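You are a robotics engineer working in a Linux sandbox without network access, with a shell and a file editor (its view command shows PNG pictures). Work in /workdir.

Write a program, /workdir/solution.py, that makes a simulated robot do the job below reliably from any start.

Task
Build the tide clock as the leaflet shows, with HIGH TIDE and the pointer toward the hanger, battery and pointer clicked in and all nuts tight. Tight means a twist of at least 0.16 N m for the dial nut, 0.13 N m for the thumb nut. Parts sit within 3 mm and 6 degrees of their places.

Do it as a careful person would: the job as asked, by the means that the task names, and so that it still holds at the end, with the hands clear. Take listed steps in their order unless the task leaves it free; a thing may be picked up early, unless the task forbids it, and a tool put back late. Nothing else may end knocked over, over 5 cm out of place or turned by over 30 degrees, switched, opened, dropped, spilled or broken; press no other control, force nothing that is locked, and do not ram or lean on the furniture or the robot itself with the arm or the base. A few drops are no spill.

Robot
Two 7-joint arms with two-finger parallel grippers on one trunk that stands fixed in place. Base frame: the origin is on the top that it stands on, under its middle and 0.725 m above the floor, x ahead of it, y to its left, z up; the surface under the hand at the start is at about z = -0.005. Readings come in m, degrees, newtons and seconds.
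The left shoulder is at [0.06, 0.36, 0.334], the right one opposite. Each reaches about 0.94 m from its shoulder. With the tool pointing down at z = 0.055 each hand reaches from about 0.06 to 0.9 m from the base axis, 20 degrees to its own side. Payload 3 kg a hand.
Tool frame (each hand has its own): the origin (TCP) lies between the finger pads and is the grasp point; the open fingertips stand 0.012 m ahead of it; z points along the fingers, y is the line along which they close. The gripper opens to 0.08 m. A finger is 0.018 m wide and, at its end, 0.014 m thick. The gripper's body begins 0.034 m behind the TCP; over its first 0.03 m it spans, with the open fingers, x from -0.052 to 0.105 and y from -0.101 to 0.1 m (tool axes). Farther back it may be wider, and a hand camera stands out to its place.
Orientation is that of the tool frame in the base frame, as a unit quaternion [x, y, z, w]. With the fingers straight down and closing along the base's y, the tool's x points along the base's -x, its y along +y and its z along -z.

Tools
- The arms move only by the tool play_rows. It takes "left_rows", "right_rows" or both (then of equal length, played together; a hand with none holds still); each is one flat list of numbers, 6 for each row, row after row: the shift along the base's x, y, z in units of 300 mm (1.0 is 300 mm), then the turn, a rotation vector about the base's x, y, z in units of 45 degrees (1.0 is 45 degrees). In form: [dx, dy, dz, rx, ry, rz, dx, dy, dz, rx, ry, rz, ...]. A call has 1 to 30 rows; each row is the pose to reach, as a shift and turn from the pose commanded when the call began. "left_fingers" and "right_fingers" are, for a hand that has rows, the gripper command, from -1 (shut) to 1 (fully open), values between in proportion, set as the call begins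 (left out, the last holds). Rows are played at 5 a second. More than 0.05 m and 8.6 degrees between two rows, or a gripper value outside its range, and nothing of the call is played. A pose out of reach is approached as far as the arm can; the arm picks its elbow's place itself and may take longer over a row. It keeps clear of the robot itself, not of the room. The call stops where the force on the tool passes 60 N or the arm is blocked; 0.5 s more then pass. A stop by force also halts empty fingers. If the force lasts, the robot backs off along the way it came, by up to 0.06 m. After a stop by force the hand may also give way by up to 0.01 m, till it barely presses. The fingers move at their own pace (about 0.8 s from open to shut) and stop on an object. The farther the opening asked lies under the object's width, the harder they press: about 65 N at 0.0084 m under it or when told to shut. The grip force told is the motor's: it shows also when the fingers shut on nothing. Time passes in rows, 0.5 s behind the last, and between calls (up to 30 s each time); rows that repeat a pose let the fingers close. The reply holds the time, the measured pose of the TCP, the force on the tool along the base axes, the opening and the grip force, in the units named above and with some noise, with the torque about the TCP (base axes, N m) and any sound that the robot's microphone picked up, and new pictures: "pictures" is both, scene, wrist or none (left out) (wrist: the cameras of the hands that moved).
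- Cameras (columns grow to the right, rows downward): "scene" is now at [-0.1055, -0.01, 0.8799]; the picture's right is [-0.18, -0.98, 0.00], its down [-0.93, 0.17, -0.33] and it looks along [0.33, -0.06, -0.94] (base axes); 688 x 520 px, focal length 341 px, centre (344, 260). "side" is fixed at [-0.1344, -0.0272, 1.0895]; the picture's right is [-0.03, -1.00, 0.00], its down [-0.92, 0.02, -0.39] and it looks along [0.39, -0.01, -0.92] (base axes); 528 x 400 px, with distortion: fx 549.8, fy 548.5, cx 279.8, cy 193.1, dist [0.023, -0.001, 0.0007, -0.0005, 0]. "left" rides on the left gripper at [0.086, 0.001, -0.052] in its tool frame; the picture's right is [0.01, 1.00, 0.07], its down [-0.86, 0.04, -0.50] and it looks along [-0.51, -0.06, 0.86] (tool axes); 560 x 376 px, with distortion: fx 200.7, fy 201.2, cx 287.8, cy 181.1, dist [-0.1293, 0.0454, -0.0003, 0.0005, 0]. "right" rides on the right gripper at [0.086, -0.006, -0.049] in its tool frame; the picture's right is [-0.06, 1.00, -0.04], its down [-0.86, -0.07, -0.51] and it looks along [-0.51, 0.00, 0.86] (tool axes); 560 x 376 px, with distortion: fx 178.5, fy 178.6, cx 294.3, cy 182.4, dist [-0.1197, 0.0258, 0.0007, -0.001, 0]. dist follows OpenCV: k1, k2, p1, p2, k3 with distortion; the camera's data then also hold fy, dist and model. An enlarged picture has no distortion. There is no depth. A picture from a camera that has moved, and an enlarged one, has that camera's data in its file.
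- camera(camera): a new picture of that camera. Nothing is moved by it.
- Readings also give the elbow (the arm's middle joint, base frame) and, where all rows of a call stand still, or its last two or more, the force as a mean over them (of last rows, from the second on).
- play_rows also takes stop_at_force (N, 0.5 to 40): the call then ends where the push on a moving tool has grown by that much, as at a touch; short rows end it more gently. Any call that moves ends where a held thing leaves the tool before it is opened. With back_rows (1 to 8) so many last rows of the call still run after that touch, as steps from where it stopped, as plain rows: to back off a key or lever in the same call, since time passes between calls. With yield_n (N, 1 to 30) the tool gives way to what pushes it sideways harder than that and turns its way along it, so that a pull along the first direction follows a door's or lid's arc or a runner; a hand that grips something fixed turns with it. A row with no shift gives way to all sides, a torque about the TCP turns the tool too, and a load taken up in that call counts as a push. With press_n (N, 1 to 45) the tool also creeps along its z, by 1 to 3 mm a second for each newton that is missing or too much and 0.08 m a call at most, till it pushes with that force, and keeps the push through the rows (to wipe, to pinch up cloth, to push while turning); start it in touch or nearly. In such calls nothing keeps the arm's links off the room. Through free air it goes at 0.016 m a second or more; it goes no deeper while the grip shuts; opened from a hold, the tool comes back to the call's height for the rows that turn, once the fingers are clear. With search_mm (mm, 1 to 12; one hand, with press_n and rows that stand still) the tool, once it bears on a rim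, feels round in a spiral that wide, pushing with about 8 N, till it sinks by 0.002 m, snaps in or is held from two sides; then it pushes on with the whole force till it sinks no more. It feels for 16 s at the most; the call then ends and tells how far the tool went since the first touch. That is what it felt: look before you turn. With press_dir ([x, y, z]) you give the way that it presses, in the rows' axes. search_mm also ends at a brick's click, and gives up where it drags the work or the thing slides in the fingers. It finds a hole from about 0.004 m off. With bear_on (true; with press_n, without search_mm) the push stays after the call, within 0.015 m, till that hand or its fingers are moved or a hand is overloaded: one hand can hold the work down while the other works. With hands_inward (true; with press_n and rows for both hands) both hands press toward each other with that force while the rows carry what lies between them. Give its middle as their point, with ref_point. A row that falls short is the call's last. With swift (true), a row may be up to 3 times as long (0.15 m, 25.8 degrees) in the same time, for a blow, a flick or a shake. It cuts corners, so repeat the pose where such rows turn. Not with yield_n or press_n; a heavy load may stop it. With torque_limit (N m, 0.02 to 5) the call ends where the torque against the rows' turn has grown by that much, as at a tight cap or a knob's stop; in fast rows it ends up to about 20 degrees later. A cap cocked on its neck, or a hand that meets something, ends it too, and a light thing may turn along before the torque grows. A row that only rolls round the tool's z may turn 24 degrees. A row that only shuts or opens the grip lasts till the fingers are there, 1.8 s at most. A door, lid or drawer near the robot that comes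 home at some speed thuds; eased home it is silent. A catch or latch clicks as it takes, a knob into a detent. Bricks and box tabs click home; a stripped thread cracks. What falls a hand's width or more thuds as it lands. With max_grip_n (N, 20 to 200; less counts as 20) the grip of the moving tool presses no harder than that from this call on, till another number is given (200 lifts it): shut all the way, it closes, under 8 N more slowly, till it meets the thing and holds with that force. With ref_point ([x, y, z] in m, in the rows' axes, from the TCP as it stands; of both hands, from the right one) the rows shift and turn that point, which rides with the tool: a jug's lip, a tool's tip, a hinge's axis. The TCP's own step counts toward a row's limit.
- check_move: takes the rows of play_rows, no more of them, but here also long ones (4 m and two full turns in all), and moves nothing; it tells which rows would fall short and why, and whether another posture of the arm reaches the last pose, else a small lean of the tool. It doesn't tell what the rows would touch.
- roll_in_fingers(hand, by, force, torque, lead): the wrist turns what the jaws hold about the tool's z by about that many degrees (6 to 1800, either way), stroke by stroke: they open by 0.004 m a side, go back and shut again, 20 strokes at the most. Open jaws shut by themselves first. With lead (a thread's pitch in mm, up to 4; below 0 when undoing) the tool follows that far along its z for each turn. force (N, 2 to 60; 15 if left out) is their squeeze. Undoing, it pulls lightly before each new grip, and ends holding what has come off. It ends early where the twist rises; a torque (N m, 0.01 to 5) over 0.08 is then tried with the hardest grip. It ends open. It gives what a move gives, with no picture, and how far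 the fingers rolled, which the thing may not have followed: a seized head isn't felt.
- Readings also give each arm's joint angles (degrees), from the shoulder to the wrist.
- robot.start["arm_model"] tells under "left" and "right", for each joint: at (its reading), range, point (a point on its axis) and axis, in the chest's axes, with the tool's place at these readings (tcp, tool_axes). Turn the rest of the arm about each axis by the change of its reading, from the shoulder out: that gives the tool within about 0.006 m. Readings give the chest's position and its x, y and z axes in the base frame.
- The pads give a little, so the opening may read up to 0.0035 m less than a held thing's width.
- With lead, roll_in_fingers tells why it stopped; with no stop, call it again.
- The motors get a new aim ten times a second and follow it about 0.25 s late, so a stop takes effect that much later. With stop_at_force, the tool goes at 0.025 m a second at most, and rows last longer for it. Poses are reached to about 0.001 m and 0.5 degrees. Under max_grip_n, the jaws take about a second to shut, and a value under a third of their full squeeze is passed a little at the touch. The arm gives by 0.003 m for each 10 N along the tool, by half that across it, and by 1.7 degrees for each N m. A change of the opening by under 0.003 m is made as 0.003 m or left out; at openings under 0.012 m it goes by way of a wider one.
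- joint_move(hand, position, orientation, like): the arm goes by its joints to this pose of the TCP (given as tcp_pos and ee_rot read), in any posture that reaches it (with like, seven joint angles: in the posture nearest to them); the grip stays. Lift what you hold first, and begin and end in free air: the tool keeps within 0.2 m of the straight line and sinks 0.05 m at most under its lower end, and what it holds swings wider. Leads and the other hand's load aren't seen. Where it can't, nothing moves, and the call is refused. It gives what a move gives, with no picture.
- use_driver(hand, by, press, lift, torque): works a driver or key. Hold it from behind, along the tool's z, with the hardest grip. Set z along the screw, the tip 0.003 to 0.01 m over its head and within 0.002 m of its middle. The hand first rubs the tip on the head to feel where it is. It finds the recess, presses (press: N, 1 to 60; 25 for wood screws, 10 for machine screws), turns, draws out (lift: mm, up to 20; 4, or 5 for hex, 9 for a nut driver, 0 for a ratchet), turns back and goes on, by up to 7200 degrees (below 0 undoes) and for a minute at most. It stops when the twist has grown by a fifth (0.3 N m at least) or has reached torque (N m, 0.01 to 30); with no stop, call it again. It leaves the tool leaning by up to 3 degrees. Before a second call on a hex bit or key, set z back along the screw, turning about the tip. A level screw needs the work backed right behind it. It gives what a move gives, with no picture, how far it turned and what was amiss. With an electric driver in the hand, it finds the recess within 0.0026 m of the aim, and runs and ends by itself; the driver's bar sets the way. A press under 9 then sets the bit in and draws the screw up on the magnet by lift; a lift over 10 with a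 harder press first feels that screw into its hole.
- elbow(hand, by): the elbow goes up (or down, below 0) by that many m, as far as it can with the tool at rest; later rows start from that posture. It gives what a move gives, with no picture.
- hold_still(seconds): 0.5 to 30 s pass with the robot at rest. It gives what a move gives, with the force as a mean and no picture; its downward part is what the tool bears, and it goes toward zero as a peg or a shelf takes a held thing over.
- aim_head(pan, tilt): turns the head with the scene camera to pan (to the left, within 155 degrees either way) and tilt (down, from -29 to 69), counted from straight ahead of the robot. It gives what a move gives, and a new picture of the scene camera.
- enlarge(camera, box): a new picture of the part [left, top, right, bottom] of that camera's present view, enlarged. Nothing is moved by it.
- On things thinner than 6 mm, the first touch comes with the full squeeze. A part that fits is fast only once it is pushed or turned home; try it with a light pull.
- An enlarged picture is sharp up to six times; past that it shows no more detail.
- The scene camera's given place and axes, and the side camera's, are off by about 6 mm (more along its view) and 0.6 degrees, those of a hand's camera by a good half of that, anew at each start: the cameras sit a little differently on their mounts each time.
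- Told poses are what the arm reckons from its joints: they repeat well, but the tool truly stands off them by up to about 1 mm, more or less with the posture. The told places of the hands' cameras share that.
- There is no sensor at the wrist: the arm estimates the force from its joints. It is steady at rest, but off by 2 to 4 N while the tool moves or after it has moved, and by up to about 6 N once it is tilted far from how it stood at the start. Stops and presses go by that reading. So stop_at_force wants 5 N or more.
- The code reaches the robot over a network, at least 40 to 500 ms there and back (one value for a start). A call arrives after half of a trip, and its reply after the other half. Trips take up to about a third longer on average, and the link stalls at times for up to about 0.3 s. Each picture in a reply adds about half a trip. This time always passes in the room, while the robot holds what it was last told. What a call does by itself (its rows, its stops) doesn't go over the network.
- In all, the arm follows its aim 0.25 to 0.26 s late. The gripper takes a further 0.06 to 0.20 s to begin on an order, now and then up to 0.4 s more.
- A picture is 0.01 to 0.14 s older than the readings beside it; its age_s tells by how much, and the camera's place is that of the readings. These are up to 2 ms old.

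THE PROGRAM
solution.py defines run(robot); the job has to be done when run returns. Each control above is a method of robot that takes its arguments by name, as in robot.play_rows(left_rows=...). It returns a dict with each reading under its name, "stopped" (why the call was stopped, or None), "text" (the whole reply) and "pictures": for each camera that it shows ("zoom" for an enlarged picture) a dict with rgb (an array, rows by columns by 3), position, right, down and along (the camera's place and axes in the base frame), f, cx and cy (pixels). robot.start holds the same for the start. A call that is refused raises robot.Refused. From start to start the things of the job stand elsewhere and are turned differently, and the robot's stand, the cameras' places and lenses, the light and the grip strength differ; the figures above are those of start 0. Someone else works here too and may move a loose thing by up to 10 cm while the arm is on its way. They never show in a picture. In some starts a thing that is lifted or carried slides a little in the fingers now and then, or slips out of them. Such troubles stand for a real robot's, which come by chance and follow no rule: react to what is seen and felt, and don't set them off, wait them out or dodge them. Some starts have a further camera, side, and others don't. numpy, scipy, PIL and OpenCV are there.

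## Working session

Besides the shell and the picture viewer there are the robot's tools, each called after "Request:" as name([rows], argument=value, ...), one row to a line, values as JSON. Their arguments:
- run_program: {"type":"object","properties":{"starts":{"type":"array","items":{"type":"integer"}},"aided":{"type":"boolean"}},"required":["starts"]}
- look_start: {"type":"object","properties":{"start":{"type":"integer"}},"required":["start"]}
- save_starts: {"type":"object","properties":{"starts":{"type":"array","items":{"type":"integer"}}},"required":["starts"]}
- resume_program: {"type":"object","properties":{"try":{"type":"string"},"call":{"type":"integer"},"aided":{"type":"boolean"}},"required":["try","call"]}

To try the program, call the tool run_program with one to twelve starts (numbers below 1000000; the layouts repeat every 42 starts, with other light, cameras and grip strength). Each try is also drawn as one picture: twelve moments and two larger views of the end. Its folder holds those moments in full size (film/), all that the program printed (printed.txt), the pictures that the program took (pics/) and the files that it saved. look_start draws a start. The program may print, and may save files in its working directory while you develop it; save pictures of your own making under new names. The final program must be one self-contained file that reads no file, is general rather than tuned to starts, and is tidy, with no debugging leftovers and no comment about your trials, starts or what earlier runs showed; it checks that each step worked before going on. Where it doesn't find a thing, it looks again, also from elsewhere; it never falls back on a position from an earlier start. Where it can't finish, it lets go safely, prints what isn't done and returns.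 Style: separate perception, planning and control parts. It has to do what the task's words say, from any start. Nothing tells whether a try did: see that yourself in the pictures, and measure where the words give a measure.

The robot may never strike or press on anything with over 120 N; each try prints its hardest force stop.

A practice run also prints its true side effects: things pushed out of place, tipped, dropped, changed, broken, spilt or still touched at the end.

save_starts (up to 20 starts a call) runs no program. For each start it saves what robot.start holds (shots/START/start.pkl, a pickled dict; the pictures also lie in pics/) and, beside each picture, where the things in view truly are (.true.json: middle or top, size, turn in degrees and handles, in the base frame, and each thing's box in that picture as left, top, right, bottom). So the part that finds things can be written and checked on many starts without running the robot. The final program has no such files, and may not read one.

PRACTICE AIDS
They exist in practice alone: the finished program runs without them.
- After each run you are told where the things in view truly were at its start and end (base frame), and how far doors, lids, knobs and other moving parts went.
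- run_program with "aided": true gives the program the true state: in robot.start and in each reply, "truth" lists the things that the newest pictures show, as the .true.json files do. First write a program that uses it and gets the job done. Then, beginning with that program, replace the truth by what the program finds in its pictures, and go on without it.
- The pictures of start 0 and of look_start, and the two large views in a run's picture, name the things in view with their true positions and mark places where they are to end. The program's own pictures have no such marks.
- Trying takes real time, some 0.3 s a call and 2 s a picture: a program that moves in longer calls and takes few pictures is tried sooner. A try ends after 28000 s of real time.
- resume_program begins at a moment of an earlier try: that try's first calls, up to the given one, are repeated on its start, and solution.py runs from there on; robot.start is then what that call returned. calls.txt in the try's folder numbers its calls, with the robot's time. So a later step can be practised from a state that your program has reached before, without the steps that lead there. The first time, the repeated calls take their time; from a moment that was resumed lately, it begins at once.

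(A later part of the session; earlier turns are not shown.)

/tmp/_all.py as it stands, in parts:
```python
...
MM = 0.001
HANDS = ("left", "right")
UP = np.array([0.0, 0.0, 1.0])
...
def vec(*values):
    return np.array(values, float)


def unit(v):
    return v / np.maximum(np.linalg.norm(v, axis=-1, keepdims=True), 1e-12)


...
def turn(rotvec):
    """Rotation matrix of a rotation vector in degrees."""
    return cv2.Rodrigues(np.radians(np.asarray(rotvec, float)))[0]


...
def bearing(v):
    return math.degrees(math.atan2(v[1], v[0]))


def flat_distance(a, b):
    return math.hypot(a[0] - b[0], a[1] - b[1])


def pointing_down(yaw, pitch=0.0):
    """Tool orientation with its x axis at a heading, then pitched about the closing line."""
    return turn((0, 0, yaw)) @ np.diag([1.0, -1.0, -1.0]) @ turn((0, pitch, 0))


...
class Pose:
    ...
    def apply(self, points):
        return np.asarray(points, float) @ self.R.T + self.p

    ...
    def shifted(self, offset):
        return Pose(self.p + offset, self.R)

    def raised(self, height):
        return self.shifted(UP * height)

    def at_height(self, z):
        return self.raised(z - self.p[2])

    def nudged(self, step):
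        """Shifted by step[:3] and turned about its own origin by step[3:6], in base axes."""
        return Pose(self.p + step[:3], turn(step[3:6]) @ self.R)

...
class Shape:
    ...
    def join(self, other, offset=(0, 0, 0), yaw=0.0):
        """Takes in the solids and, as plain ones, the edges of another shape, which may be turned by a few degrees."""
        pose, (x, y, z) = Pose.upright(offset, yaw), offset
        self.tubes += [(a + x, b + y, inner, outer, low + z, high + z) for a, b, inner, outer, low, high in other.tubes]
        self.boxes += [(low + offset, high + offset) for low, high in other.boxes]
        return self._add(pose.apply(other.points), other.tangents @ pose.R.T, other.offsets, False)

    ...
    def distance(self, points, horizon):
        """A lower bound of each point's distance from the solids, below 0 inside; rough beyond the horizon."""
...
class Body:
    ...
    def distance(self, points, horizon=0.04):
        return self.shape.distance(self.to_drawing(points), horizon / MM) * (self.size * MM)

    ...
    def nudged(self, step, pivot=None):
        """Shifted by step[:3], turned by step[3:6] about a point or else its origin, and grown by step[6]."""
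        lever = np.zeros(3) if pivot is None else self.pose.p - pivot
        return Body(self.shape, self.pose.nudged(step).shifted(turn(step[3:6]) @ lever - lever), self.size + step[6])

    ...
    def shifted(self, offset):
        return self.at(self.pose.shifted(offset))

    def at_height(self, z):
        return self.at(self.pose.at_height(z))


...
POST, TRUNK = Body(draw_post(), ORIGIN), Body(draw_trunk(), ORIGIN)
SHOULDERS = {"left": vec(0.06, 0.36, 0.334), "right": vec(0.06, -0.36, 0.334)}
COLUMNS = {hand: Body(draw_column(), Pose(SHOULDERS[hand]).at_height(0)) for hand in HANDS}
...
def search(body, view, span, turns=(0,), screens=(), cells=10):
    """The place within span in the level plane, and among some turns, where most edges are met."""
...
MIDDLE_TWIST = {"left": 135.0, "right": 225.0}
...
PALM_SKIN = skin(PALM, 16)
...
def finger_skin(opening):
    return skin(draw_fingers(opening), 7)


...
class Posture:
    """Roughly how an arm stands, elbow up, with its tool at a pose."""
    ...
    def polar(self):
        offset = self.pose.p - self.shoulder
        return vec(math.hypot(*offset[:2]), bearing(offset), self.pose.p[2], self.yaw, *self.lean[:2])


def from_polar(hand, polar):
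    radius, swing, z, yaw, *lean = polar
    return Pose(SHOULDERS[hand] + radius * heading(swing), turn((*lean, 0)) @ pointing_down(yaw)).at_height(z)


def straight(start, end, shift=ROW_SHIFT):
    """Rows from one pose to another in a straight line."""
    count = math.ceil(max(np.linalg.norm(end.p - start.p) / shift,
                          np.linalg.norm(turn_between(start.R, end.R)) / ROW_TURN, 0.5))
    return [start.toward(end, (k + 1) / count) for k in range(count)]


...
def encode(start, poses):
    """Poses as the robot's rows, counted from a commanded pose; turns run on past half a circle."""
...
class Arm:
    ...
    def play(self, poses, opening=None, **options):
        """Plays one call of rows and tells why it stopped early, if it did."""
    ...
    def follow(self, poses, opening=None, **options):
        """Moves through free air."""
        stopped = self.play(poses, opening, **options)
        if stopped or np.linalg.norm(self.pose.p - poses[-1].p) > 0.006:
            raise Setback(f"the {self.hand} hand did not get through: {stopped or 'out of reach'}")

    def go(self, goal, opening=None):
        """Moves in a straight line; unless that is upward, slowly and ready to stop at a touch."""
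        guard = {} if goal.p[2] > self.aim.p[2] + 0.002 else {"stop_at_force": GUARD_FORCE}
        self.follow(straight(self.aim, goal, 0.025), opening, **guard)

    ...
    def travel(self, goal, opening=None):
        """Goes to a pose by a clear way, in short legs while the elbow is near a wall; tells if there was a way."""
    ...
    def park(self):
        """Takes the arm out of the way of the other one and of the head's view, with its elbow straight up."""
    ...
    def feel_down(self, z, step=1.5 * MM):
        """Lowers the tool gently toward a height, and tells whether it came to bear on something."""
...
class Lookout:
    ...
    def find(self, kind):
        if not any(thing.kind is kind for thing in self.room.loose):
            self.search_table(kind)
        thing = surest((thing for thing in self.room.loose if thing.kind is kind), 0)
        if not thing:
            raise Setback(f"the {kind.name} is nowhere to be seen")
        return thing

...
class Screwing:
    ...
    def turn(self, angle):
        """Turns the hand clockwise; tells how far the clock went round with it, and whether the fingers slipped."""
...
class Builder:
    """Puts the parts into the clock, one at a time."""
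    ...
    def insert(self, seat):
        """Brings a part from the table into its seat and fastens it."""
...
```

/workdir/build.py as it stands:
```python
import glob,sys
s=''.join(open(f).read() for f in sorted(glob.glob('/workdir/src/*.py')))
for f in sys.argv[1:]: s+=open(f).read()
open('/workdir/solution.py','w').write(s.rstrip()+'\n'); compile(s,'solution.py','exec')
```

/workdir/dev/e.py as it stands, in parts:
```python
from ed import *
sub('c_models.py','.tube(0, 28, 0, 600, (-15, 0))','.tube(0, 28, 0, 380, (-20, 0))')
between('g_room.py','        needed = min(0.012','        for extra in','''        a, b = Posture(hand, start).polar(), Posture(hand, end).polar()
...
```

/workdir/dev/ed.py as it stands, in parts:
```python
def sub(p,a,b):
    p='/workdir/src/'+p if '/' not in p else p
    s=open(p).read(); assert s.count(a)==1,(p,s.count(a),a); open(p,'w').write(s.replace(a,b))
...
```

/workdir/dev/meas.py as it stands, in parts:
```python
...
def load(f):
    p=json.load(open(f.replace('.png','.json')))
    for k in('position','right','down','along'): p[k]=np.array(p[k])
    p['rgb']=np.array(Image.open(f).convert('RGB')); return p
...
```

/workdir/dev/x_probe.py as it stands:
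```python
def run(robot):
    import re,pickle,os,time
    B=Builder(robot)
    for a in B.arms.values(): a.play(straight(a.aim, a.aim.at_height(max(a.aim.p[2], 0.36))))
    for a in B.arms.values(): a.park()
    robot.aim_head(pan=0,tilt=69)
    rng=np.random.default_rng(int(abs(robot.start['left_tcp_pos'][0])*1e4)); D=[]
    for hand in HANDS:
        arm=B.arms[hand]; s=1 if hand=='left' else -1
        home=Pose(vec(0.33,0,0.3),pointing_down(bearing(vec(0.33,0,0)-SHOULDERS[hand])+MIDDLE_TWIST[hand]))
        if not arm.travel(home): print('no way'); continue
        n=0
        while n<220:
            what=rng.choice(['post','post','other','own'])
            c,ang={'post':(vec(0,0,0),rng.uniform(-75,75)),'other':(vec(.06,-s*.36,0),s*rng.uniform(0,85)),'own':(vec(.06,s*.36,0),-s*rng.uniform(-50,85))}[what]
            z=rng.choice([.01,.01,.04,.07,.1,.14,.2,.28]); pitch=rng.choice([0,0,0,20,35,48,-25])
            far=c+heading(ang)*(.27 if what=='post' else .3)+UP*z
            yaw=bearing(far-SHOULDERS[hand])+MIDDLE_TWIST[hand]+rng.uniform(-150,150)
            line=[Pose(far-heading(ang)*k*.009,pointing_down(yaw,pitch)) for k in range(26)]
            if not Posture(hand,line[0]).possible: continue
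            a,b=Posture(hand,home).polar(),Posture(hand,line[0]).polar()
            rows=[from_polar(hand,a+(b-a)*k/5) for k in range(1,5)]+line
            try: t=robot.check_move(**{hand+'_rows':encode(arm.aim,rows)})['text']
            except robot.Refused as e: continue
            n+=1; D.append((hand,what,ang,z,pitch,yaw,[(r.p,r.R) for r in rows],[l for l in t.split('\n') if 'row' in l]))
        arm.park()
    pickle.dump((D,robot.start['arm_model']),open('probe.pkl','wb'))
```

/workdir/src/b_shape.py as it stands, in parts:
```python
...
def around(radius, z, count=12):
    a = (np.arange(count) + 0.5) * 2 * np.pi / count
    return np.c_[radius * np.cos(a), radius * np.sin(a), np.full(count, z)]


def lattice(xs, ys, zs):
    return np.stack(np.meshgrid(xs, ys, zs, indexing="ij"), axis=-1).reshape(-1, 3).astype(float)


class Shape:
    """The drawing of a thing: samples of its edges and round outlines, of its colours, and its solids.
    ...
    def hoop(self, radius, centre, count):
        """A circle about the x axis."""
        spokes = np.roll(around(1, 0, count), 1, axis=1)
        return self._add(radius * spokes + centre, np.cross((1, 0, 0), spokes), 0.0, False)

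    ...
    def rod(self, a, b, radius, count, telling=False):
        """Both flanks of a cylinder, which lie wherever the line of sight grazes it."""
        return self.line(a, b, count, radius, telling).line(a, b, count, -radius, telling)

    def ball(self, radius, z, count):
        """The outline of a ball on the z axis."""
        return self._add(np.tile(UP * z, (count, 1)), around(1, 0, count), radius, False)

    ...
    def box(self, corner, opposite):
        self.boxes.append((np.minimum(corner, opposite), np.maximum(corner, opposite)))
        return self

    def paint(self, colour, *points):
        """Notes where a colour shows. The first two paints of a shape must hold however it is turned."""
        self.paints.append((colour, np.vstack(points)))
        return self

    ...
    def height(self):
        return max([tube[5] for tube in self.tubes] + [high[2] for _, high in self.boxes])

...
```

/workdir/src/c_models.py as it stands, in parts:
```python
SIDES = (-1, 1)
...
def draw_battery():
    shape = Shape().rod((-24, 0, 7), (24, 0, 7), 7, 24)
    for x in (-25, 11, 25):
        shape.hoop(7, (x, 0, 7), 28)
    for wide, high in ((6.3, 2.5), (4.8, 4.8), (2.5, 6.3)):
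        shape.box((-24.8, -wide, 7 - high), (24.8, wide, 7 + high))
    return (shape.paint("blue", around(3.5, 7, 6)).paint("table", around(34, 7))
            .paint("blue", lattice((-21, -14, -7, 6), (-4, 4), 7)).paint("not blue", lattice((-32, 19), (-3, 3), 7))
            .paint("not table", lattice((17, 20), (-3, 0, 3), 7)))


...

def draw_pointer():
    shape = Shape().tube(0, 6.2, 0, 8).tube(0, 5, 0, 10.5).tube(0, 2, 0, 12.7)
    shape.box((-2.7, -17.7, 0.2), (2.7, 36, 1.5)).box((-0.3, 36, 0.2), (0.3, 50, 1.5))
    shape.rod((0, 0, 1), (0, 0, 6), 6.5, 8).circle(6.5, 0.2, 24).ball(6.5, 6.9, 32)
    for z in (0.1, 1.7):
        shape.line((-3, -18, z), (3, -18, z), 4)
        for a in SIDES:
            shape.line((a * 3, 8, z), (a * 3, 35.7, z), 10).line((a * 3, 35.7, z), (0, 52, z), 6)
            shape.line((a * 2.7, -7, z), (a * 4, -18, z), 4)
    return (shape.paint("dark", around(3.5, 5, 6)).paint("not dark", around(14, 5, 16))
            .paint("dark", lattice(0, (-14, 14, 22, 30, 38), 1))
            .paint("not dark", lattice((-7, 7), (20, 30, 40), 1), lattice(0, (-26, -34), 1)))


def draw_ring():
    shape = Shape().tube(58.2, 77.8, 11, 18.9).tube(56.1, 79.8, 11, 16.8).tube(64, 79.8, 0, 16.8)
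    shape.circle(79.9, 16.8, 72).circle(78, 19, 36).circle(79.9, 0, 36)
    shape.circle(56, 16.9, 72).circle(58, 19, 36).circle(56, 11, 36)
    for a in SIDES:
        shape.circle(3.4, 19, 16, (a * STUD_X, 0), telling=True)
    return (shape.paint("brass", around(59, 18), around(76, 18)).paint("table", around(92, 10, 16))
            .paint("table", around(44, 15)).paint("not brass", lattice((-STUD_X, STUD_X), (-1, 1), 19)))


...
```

```bash
cd /workdir && cat > dev/x_probe2.py <<'E'
def run(robot):
    import re,pickle,os,time
    B=Builder(robot)
    for a in B.arms.values(): a.play(straight(a.aim, a.aim.at_height(max(a.aim.p[2], 0.36))))
    for a in B.arms.values(): a.park()
    robot.aim_head(pan=0,tilt=69)
    cases={'0mo':(.078,.23,.023),'0nut':(.129,-.449,-.0025),'10th':(.173,-.359,.001),'13nut':(.151,-.272,-.0025),'21th':(.079,-.002,0),'28th':(.177,-.307,0),'39ba':(.132,-.255,-.001),'40po':(.016,-.11,-.002),'32nut':(.152,-.492,-.0025),'0th':(.066,-.208,.001)}
    D=[]; calls=0
    for hand in HANDS:
        arm=B.arms[hand]
        home=Pose(vec(0.33,0,0.3),pointing_down(bearing(vec(0.33,0,0)-SHOULDERS[hand])+MIDDLE_TWIST[hand]))
        arm.travel(home,0.028)
        for name,p in cases.items():
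            p=vec(*p); c=min([vec(0,0,0),vec(.06,.36,0),vec(.06,-.36,0)],key=lambda c:flat_distance(c,p)); out=unit((p-c)*(1,1,0))
            for pitch,roll in itertools.product((-30,-22,-10,0,20,35,48,56,64),(0,-18,18)):
                L=[]
                for yaw in range(0,360,15):
                    R=pointing_down(yaw,pitch)@turn((roll,0,0)); pad=vec(-5.5*np.sign(pitch),0,9)*MM
                    pose=Pose(p+UP*(3*abs(R[2,2])+3.5*abs(R[2,0]))*MM-R@pad,R); P=Posture(hand,pose)
                    pts=pose.apply(PALM_SKIN)
                    if 0.15<P.stretch<0.73 and abs(P.twist)<165 and min(b.distance(pts).min() for b in COLUMNS.values())>-0.03 and POST.distance(pts).min()>-0.015: L.append((P.twist,yaw,pose))
                L.sort(key=lambda x:x[0])
                for i in range(0,len(L),8):
                    part=L[i:i+8]; back=[x[2].shifted(out*.08+UP*.03) for x in part]
                    a,b=Posture(hand,home).polar(),Posture(hand,back[0]).polar()
                    rows=[from_polar(hand,a+(b-a)*k/5) for k in range(1,5)]
                    for x,q in zip(part,back): rows+=[q,x[2],q]
                    try: t=robot.check_move(**{hand+'_rows':encode(arm.aim,rows)})['text']
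                    except robot.Refused as e: print(e); continue
                    calls+=1
                    m=re.search(r'fall short: row ([0-9, ]+)',t); bad={int(v) for v in m.group(1).replace(',',' ').split()} if m else set()
                    for k,x in enumerate(part): D.append((name,hand,x[1],pitch,roll,x[2].p,x[2].R,(6+3*k) not in bad,(5+3*k) not in bad,t[t.find('(row'):][:120] if bad and min(bad)==6+3*k else ''))
        arm.park()
    pickle.dump(D,open('probe.pkl','wb')); print(calls,len(D),sum(d[7] for d in D))
E
python build.py dev/x_probe2.py
```

```text
(no output)
```

Request:
run_program(starts=[10], aided=true)

```text
start 10: the program ran to its end; ended at 91 s after 655 calls; force stops 0; side effects: none; picture: runs/032_start10/film.png
truly, at the start (base frame, m): wooden clock case middle [0.298, -0.148, 0.031], turned 148.0 degrees; clock movement middle [0.135, 0.171, 0.021], turned -165.0 degrees; tide dial middle [0.407, -0.434, 0.003], turned 0.0 degrees; porthole ring middle [0.402, 0.057, 0.006], turned 148.0 degrees; clock battery middle [0.251, 0.07, 0.004], turned -69.0 degrees; dial nut middle [0.488, -0.117, 0.001], turned 19.0 degrees; clock pointer middle [0.47, -0.177, 0.003], turned 143.0 degrees; thumb nut middle [0.173, -0.359, 0.003], turned 89.0 degrees; thumb nut middle [0.32, -0.316, 0.003], turned -171.0 degrees; leaflet middle [0.637, -0.071, 0.139], turned -88.0 degrees
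truly, at the end (base frame, m): wooden clock case middle [0.298, -0.148, 0.031], turned 148.0 degrees; clock movement middle [0.135, 0.171, 0.021], turned -165.0 degrees; tide dial middle [0.407, -0.434, 0.003], turned 0.0 degrees; porthole ring middle [0.402, 0.057, 0.006], turned 148.0 degrees; clock battery middle [0.251, 0.07, 0.004], turned -69.0 degrees; dial nut middle [0.488, -0.117, 0.001], turned 19.0 degrees; clock pointer middle [0.47, -0.177, 0.003], turned 143.0 degrees; thumb nut middle [0.173, -0.359, 0.003], turned 89.0 degrees; thumb nut middle [0.32, -0.316, 0.003], turned -171.0 degrees
634 3320 969
```

```bash
cd /workdir/dev && cat > t16.py <<'E'
from lib import *
import collections
D=pickle.load(open('/workdir/runs/032_start10/probe.pkl','rb'))
for name in dict.fromkeys(d[0] for d in D):
    for hand in HANDS:
        L=[d for d in D if d[0]==name and d[1]==hand]
        G=collections.defaultdict(list)
        for d in L:
            if d[7]: G[(d[3],d[4])].append(d[2])
        print(name,hand[0],len(L),' '.join('p%d/r%d:%s'%(*k,len(v) if len(v)>2 else sorted(v)) for k,v in G.items() if k[1]==0 or (k[0],0) not in G))
X=[]
for d in D:
    if not d[8]: continue
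    pts=Pose(d[5],d[6]).apply(np.vstack([PALM_SKIN,finger_skin(28)])); c={s:b.distance(pts).min() for s,b in COLUMNS.items()}; s=min(c,key=c.get)
    X.append((s==d[1],c[s]*1e3,POST.distance(pts).min()*1e3,d[7],d[3]))
X=np.array(X)
for own in (1,0):
  for sg in (1,-1):
    print('own' if own else 'other',sg,[(a,int(m.sum()),round(X[m,3].mean(),2).item()) for a in range(-30,20,5) if (m:=(X[:,0]==own)&(X[:,1]>=a)&(X[:,1]<a+5)&(X[:,4]*sg>0.5*sg)).any()])
print('post',[(a,int(m.sum()),round(X[m,3].mean(),2).item()) for a in range(-15,30,5) if (m:=(X[:,2]>=a)&(X[:,2]<a+5)).any()])
print(collections.Counter(d[9].split(':')[1].split(';')[0] for d in D if ':' in d[9]))
E
python t16.py
```

```text
0mo l 144 p35/r-18:[135, 150] p35/r18:[60] p48/r0:5 p56/r0:4 p64/r0:5
0mo r 181 p-30/r0:5 p-22/r18:[300, 315] p35/r-18:[150] p35/r18:[60] p48/r0:[135] p56/r0:[135, 150] p64/r0:[135, 150]
0nut l 1 
0nut r 105 p-30/r-18:[270, 285] p35/r18:[75] p48/r-18:3 p48/r18:3 p56/r0:7 p64/r0:7
10th l 69 p48/r-18:[225] p56/r0:[195, 210] p64/r0:3
10th r 110 p48/r-18:[225] p48/r18:[120, 135] p56/r0:5 p64/r0:7
13nut l 146 p-30/r0:[45] p35/r-18:[270] p35/r18:[180] p48/r-18:[270] p56/r-18:[270]
13nut r 131 p-30/r-18:4 p35/r-18:[270] p35/r18:[180] p48/r-18:4 p48/r18:4 p56/r0:7 p64/r0:7
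21th l 224 p-30/r0:7 p-22/r0:5 p-10/r0:[30] p0/r-18:3 p0/r18:5 p20/r0:[135] p35/r18:6 p48/r0:8 p56/r0:8 p64/r0:9
21th r 226 p-30/r0:8 p-22/r0:5 p-10/r0:3 p0/r-18:4 p0/r18:3 p20/r0:[225] p35/r0:3 p48/r0:8 p56/r0:8 p64/r0:9
28th l 137 p-30/r0:[15, 30] p-22/r-18:[345] p-22/r18:[60] p35/r18:[150] p56/r-18:[270]
28th r 137 p-30/r-18:4 p-22/r-18:[345] p35/r-18:[255] p35/r18:[150] p48/r0:4 p56/r0:8 p64/r0:8
39ba l 154 p-30/r0:[45, 60] p-22/r-18:[15] p-22/r18:[90] p35/r-18:[285] p48/r-18:[270] p56/r-18:[270] p64/r-18:[240]
39ba r 135 p-30/r-18:4 p-22/r-18:[15] p35/r-18:[285] p48/r0:[240, 285] p56/r0:7 p64/r0:8
40po l 346 p-30/r-18:3 p-22/r-18:[300, 315] p-22/r18:[60] p-10/r0:[315, 330] p0/r-18:[315] p20/r0:[150] p35/r18:3 p48/r18:[150]
40po r 341 p-30/r-18:[330] p-30/r18:[240] p-22/r-18:[315] p-22/r18:[240] p-10/r0:3 p0/r0:5 p20/r0:[45, 60] p35/r18:[150] p48/r18:[150] p56/r18:[150] p64/r-18:[195]
32nut l 8 
32nut r 264 p-30/r0:3 p-22/r0:[255, 270] p-10/r-18:5 p-10/r18:[90] p0/r-18:5 p0/r18:[75, 90] p20/r0:[75, 165] p35/r0:9 p48/r0:9 p56/r0:10 p64/r0:10
0th l 247 p-30/r0:4 p-22/r0:6 p-10/r0:4 p20/r-18:[300, 315] p48/r0:[210] p56/r0:[210] p64/r0:[210]
0th r 214 p-30/r0:4 p-22/r-18:[45, 60] p20/r-18:[300, 315] p20/r18:[225] p35/r0:5 p48/r0:5 p56/r0:[210, 225] p64/r0:3
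own 1 [(-30, 83, 0.0), (-25, 76, 0.01), (-20, 79, 0.09), (-15, 81, 0.38), (-10, 72, 0.71), (-5, 75, 0.89), (0, 61, 0.97), (5, 67, 1.0), (10, 46, 1.0), (15, 31, 0.97)]
own -1 [(-30, 23, 0.04), (-25, 22, 0.0), (-20, 39, 0.03), (-15, 31, 0.19), (-10, 29, 0.14), (-5, 36, 0.08), (0, 19, 0.21), (5, 25, 0.44), (10, 20, 0.4), (15, 5, 0.2)]
other 1 [(-30, 21, 0.0), (-25, 19, 0.0), (-20, 21, 0.0), (-15, 13, 0.31), (-10, 12, 0.58), (-5, 14, 0.71), (0, 11, 0.82), (5, 9, 1.0), (10, 9, 1.0), (15, 3, 1.0)]
other -1 [(-30, 59, 0.0), (-25, 58, 0.0), (-20, 63, 0.0), (-15, 34, 0.0), (-10, 26, 0.12), (-5, 37, 0.11), (0, 28, 0.36), (5, 25, 0.96), (10, 14, 1.0), (15, 3, 1.0)]
post [(-15, 235, 0.47), (-10, 84, 0.83), (-5, 54, 0.89), (0, 35, 1.0), (5, 17, 1.0), (10, 3, 1.0), (20, 1, 0.0), (25, 4, 0.75)]
Counter({" the arm would meet the robot's body": 357, ' joint 4, 7 at its end (1 is at the shoulder)': 15, ' joint 4 at its end (1 is at the shoulder)': 11, ' the arm would meet the other arm': 4, ' joint 6, 7 at its end (1 is at the shoulder)': 2, ' joint 6 at its end (1 is at the shoulder)': 1, ' joint 3, 4 at its end (1 is at the shoulder)': 1, ' joint 1, 4 at its end (1 is at the shoulder)': 1})
```

```bash
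cd /workdir && cat > dev/x_probe3.py <<'E'
def run(robot):
    B=Builder(robot)
    for a in B.arms.values(): a.play(straight(a.aim, a.aim.at_height(max(a.aim.p[2], 0.36))))
    for a in B.arms.values(): a.park()
    robot.aim_head(pan=0,tilt=69)
    arm=B.arms['left']; p=vec(.30,.36,.09)
    for yaw,pitch,roll in ((180,0,0),(180,48,0),(180,56,0),(180,64,0),(180,72,0),(180,-22,0),(180,-30,0),(180,0,18),(180,0,26),(180,48,18)):
        R=pointing_down(yaw,pitch)@turn((roll,0,0))
        print(arm.travel(Pose(p,R),0.028),end=' '); arm.feel_down(-0.01)
        z=arm.pose.p[2]; print(pitch,roll,'tcp %.1f'%(z*1e3),'tips %.1f'%(arm.pose.apply(finger_skin(28))[:,2].min()*1e3),'palm %.1f'%(arm.pose.apply(PALM_SKIN)[:,2].min()*1e3))
        arm.go(Pose(p,R))
    arm.travel(Pose(vec(.25,.0,.45),pointing_down(90)@turn((0,0,0))),0.028)
    o=B.arms['right']
    arm.travel(Pose(vec(.3,.05,.45),pointing_down(180)),0.028)
    arm.follow(straight(arm.aim,arm.aim.nudged(vec(0,0,0,-80,0,0))))
    robot.enlarge(camera='scene',box=[130,0,130+344,260])
E
python build.py dev/x_probe3.py
```

```text
(no output)
```

Request:
run_program(starts=[10], aided=true)

```text
start 10: the program crashed; ended at 94 s after 29 calls; force stops 0; side effects: none; picture: runs/033_start10/film.png
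truly, at the start (base frame, m): wooden clock case middle [0.298, -0.148, 0.031], turned 148.0 degrees; clock movement middle [0.135, 0.171, 0.021], turned -165.0 degrees; tide dial middle [0.407, -0.434, 0.003], turned 0.0 degrees; porthole ring middle [0.402, 0.057, 0.006], turned 148.0 degrees; clock battery middle [0.251, 0.07, 0.004], turned -69.0 degrees; dial nut middle [0.488, -0.117, 0.001], turned 19.0 degrees; clock pointer middle [0.47, -0.177, 0.003], turned 143.0 degrees; thumb nut middle [0.173, -0.359, 0.003], turned 89.0 degrees; thumb nut middle [0.32, -0.316, 0.003], turned -171.0 degrees; leaflet middle [0.637, -0.071, 0.139], turned -88.0 degrees
truly, at the end (base frame, m): wooden clock case middle [0.298, -0.148, 0.031], turned 148.0 degrees; clock movement middle [0.135, 0.171, 0.021], turned -165.0 degrees; tide dial middle [0.407, -0.434, 0.003], turned 0.0 degrees; porthole ring middle [0.402, 0.057, 0.006], turned 148.0 degrees; clock battery middle [0.251, 0.07, 0.004], turned -69.0 degrees; dial nut middle [0.488, -0.117, 0.001], turned 19.0 degrees; clock pointer middle [0.47, -0.177, 0.003], turned 143.0 degrees; thumb nut middle [0.173, -0.359, 0.003], turned 89.0 degrees; thumb nut middle [0.32, -0.316, 0.003], turned -171.0 degrees
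False 0 0 tcp 8.6 tips -3.4 palm 42.6
Traceback (most recent call last):
  File "solution.py", line 2224, in run
    arm.go(Pose(p,R))
    ~~~~~~^^^^^^^^^^^
  File "solution.py", line 1500, in go
    self.follow(straight(self.aim, goal, 0.025), opening, **guard)
    ~~~~~~~~~~~^^^^^^^^^^^^^^^^^^^^^^^^^^^^^^^^^^^^^^^^^^^^^^^^^^^
  File "solution.py", line 1495, in follow
    raise Setback(f"the {self.hand} hand did not get through: {stopped or 'out of reach'}")
<run_path>.Setback: the left hand did not get through: out of reach
```

```bash
cd /workdir && sed -i 's/p=vec(.30,.36,.09)/p=vec(.45,.36,.09)/; s/        R=pointing_down(yaw,pitch)@turn((roll,0,0))/        R=pointing_down(yaw,pitch)@turn((roll,0,0)); p[0]=.3 if pitch>40 else .47/; s/print(arm.travel(Pose(p,R),0.028),end=. .);/assert arm.travel(Pose(p,R),0.028);/' dev/x_probe3.py && python build.py dev/x_probe3.py
```

```text
(no output)
```

Request:
run_program(starts=[10], aided=true)

```text
start 10: the program crashed; ended at 136 s after 64 calls; force stops 0; side effects: none; picture: runs/034_start10/film.png
truly, at the start (base frame, m): wooden clock case middle [0.298, -0.148, 0.031], turned 148.0 degrees; clock movement middle [0.135, 0.171, 0.021], turned -165.0 degrees; tide dial middle [0.407, -0.434, 0.003], turned 0.0 degrees; porthole ring middle [0.402, 0.057, 0.006], turned 148.0 degrees; clock battery middle [0.251, 0.07, 0.004], turned -69.0 degrees; dial nut middle [0.488, -0.117, 0.001], turned 19.0 degrees; clock pointer middle [0.47, -0.177, 0.003], turned 143.0 degrees; thumb nut middle [0.173, -0.359, 0.003], turned 89.0 degrees; thumb nut middle [0.32, -0.316, 0.003], turned -171.0 degrees; leaflet middle [0.637, -0.071, 0.139], turned -88.0 degrees
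truly, at the end (base frame, m): wooden clock case middle [0.298, -0.148, 0.031], turned 148.0 degrees; clock movement middle [0.135, 0.171, 0.021], turned -165.0 degrees; tide dial middle [0.407, -0.434, 0.003], turned 0.0 degrees; porthole ring middle [0.402, 0.057, 0.006], turned 148.0 degrees; clock battery middle [0.251, 0.07, 0.004], turned -69.0 degrees; dial nut middle [0.488, -0.117, 0.001], turned 19.0 degrees; clock pointer middle [0.47, -0.177, 0.003], turned 143.0 degrees; thumb nut middle [0.173, -0.359, 0.003], turned 89.0 degrees; thumb nut middle [0.32, -0.316, 0.003], turned -171.0 degrees
0 0 tcp 8.6 tips -3.4 palm 42.6
48 0 tcp 11.4 tips -3.3 palm 5.6
56 0 tcp 13.8 tips -0.4 palm -1.6
64 0 tcp 22.8 tips 9.4 palm -2.1
72 0 tcp 31.4 tips 19.0 palm -3.2
-22 0 tcp 11.0 tips -3.5 palm 8.4
-30 0 tcp 11.1 tips -3.5 palm 5.4
Traceback (most recent call last):
  File "solution.py", line 2224, in run
    arm.go(Pose(p,R))
    ~~~~~~^^^^^^^^^^^
  File "solution.py", line 1500, in go
    self.follow(straight(self.aim, goal, 0.025), opening, **guard)
    ~~~~~~~~~~~^^^^^^^^^^^^^^^^^^^^^^^^^^^^^^^^^^^^^^^^^^^^^^^^^^^
  File "solution.py", line 1495, in follow
    raise Setback(f"the {self.hand} hand did not get through: {stopped or 'out of reach'}")
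<run_path>.Setback: the left hand did not get through: out of reach
```

```bash
cd /workdir/dev && cat > t17.py <<'E'
from lib import *
D=pickle.load(open('/workdir/runs/032_start10/probe.pkl','rb'))
P=[];Y=[];N=[]
for d in D:
    pose=Pose(d[5],d[6]); 
    if not d[8] or not Posture(d[1],pose).possible or d[0] in('21th','40po'): continue
    pts=pose.apply(PALM_SKIN); s='left' if pose.p[1]>0 else 'right'
    if s==d[1] and d[3]<20: continue
    q=pts-SHOULDERS[s]*(1,1,0); P.append(np.c_[np.hypot(q[:,0],q[:,1]),q[:,2]]*1e3); Y.append(d[7]); N.append(d[0])
P=np.array(P);Y=np.array(Y);N=np.array(N); print(len(Y),Y.mean())
best=[]
for r1,h1,r2,h2 in itertools.product(range(90,108,2),range(20,130,10),range(74,98,2),(120,135,146,160)):
    hit=(((P[...,0]<r1)&(P[...,1]<h1))|((P[...,0]<r2)&(P[...,1]<h2))|(P[...,0]<66)).any(1)
    best.append(((hit&Y).sum()*2+(~hit&~Y).sum(),(hit&Y).sum(),(~hit&~Y).sum(),r1,h1,r2,h2))
for b in sorted(best)[:5]: print([int(x) for x in b])
# own arm with low pitch
X=np.array([(Posture(d[1],Pose(d[5],d[6])).stretch,d[7]) for d in D if d[8] and d[3]<=20 and (d[5][1]>0)==(d[1]=='left') and min(b.distance(Pose(d[5],d[6]).apply(PALM_SKIN)).min() for b in COLUMNS.values())>.006 and POST.distance(Pose(d[5],d[6]).apply(PALM_SKIN)).min()>0])
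print([(a,int(m.sum()),round(float(X[m,1].mean()),2)) for a in range(150,230,10) if (m:=(X[:,0]*1e3>=a)&(X[:,0]*1e3<a+10)).any()])
for n in ('21th','40po'):
  for h in HANDS:
    print(n,h,[(d[2],d[3],round(POST.distance(Pose(d[5],d[6]).apply(PALM_SKIN)).min()*1e3),round(min(POST.distance(Pose(d[5],d[6]).raised(z).apply(PALM_SKIN)).min() for z in(.03,.06,.085))*1e3)) for d in D if d[0]==n and d[1]==h and d[7] and d[4]==0 and -25<d[3]<57])
E
python t17.py
```

```text
1171 0.46114432109308284
[141, 32, 77, 96, 90, 80, 146]
[141, 32, 77, 96, 90, 80, 160]
[141, 41, 59, 96, 100, 80, 146]
[141, 41, 59, 96, 100, 80, 160]
[141, 45, 51, 96, 100, 82, 146]
[(150, 3, 0.33), (160, 3, 0.33), (170, 10, 0.3), (180, 17, 0.29), (190, 21, 0.52), (200, 12, 0.75), (210, 3, 0.67), (220, 3, 1.0)]
21th left [(330, -22, -13, -13), (345, -22, -11, -13), (0, -22, -8, -13), (15, -22, -11, -13), (30, -22, -13, -13), (30, -10, -12, -16), (135, 20, -12, -14), (120, 48, -12, -8), (135, 48, -11, -4), (150, 48, -11, -2), (165, 48, -10, -1), (180, 48, -10, 3), (195, 48, -10, -2), (210, 48, -11, -2), (225, 48, -11, -4), (120, 56, -11, -2), (135, 56, -8, -2), (150, 56, -7, 3), (165, 56, -3, 9), (180, 56, -1, 11), (195, 56, -6, 9), (210, 56, -7, 3), (225, 56, -8, -2)]
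21th right [(330, -22, -13, -13), (345, -22, -11, -13), (0, -22, -8, -13), (15, -22, -11, -13), (30, -22, -13, -13), (330, -10, -12, -14), (0, -10, -9, -12), (30, -10, -12, -16), (225, 20, -12, -14), (165, 35, -12, -7), (180, 35, -12, -7), (195, 35, -12, -7), (135, 48, -11, -4), (150, 48, -11, -2), (165, 48, -10, -1), (180, 48, -10, 3), (195, 48, -10, -2), (210, 48, -11, -2), (225, 48, -11, -4), (240, 48, -12, -8), (135, 56, -8, -2), (150, 56, -7, 3), (165, 56, -3, 9), (180, 56, -1, 11), (195, 56, -6, 9), (210, 56, -7, 3), (225, 56, -8, -2), (240, 56, -11, -3)]
40po left [(315, -10, 6, 4), (330, -10, -10, -14), (150, 20, -1, -8)]
40po right [(225, -10, -3, -4), (240, -10, 12, 13), (315, -10, 6, 4), (240, 0, 5, 7), (270, 0, 7, 29), (300, 0, 5, 15), (330, 0, -14, -12), (60, 0, -14, -13), (45, 20, 5, 5), (60, 20, -1, -5)]
```

```bash
cd /workdir && python - <<'E'
import sys; sys.path.insert(0,'dev')
from ed import *
# shapes
sub('b_shape.py','''    def paint(self, colour, *points):''','''    def barrel(self, radius, low, high, z):
        """A solid cylinder along the x axis, at a height."""
        for wide, tall in radius * np.array([(0.9, 0.36), (0.69, 0.69), (0.36, 0.9)]):
            self.box((low, -wide, z - tall), (high, wide, z + tall))
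        return self

    def paint(self, colour, *points):''')
sub('c_models.py','''    shape = Shape().rod((-24, 0, 7), (24, 0, 7), 7, 24)
    for x in (-25, 11, 25):
        shape.hoop(7, (x, 0, 7), 28)
    for wide, high in ((6.3, 2.5), (4.8, 4.8), (2.5, 6.3)):
        shape.box((-24.8, -wide, 7 - high), (24.8, wide, 7 + high))
''','''    shape = Shape().barrel(7, -24.8, 24.8, 7).rod((-24, 0, 7), (24, 0, 7), 7, 24)
    for x in (-25, 11, 25):
        shape.hoop(7, (x, 0, 7), 28)
''')
sub('c_models.py','''def draw_pointer():''','''def draw_tipped_nut(radius, face, height, hole, colour):
    """A nut that lies on its side, along x."""
    half, z = height / 2, 0.93 * radius
    shape = Shape().barrel(radius, 0.2 - half, half - 0.2, z).rod((1 - half, 0, z), (half - 1, 0, z), radius, 8)
    for a in SIDES:
        shape.hoop(face, (a * half, 0, z), 36).hoop(hole, (a * half, 0, z), 16)
    return shape.paint(colour, around(half - 1, z + 2)).paint("table", around(radius + 7, z, 16))


def draw_pointer():''')
sub('c_models.py','''def draw_ring():''','''def draw_tipped_pointer(side):
    """The pointer on the side of its hub and on its tip, with its cap toward +x or -x."""
    lie = Pose(vec(0, 0, 6.3), turn((-6.5, 0, 0)) @ turn((0, 90 * side, 0))) @ Pose(vec(0, 0, -6.9))
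    shape = Shape().join(draw_pointer(cap=False), lie).ball(6.5, 6.3, 32).barrel(6.5, -6.7 * side, 3 * side, 6.3)
    return (shape.box((-6.7 * side, -17.7, 2), (-5.4 * side, 36, 5))
            .paint("dark", around(3.5, 6, 6)).paint("not dark", around(14, 5, 16))
            .paint("dark", lie.apply(lattice(0, (-14, 14, 22, 30, 38), 0.9)))
            .paint("not dark", lattice((3 * side, -15 * side), (20, 30, 40), 3), lattice(-6 * side, (-26, -34), 8)))


def draw_ring():''')
E
grep -n "join(" src/*.py
```

```text
src/b_shape.py:75:    def join(self, other, offset=(0, 0, 0), yaw=0.0):
src/c_models.py:93:    shape = Shape().join(draw_pointer(cap=False), lie).ball(6.5, 6.3, 32).barrel(6.5, -6.7 * side, 3 * side, 6.3)
src/g_room.py:174:                shape.join(seat.kind.shape, place, yaw)
src/p_job.py:262:    print("Not done: " + ", ".join(seat.name for seat in undone) if undone else "The tide clock is built.")
```

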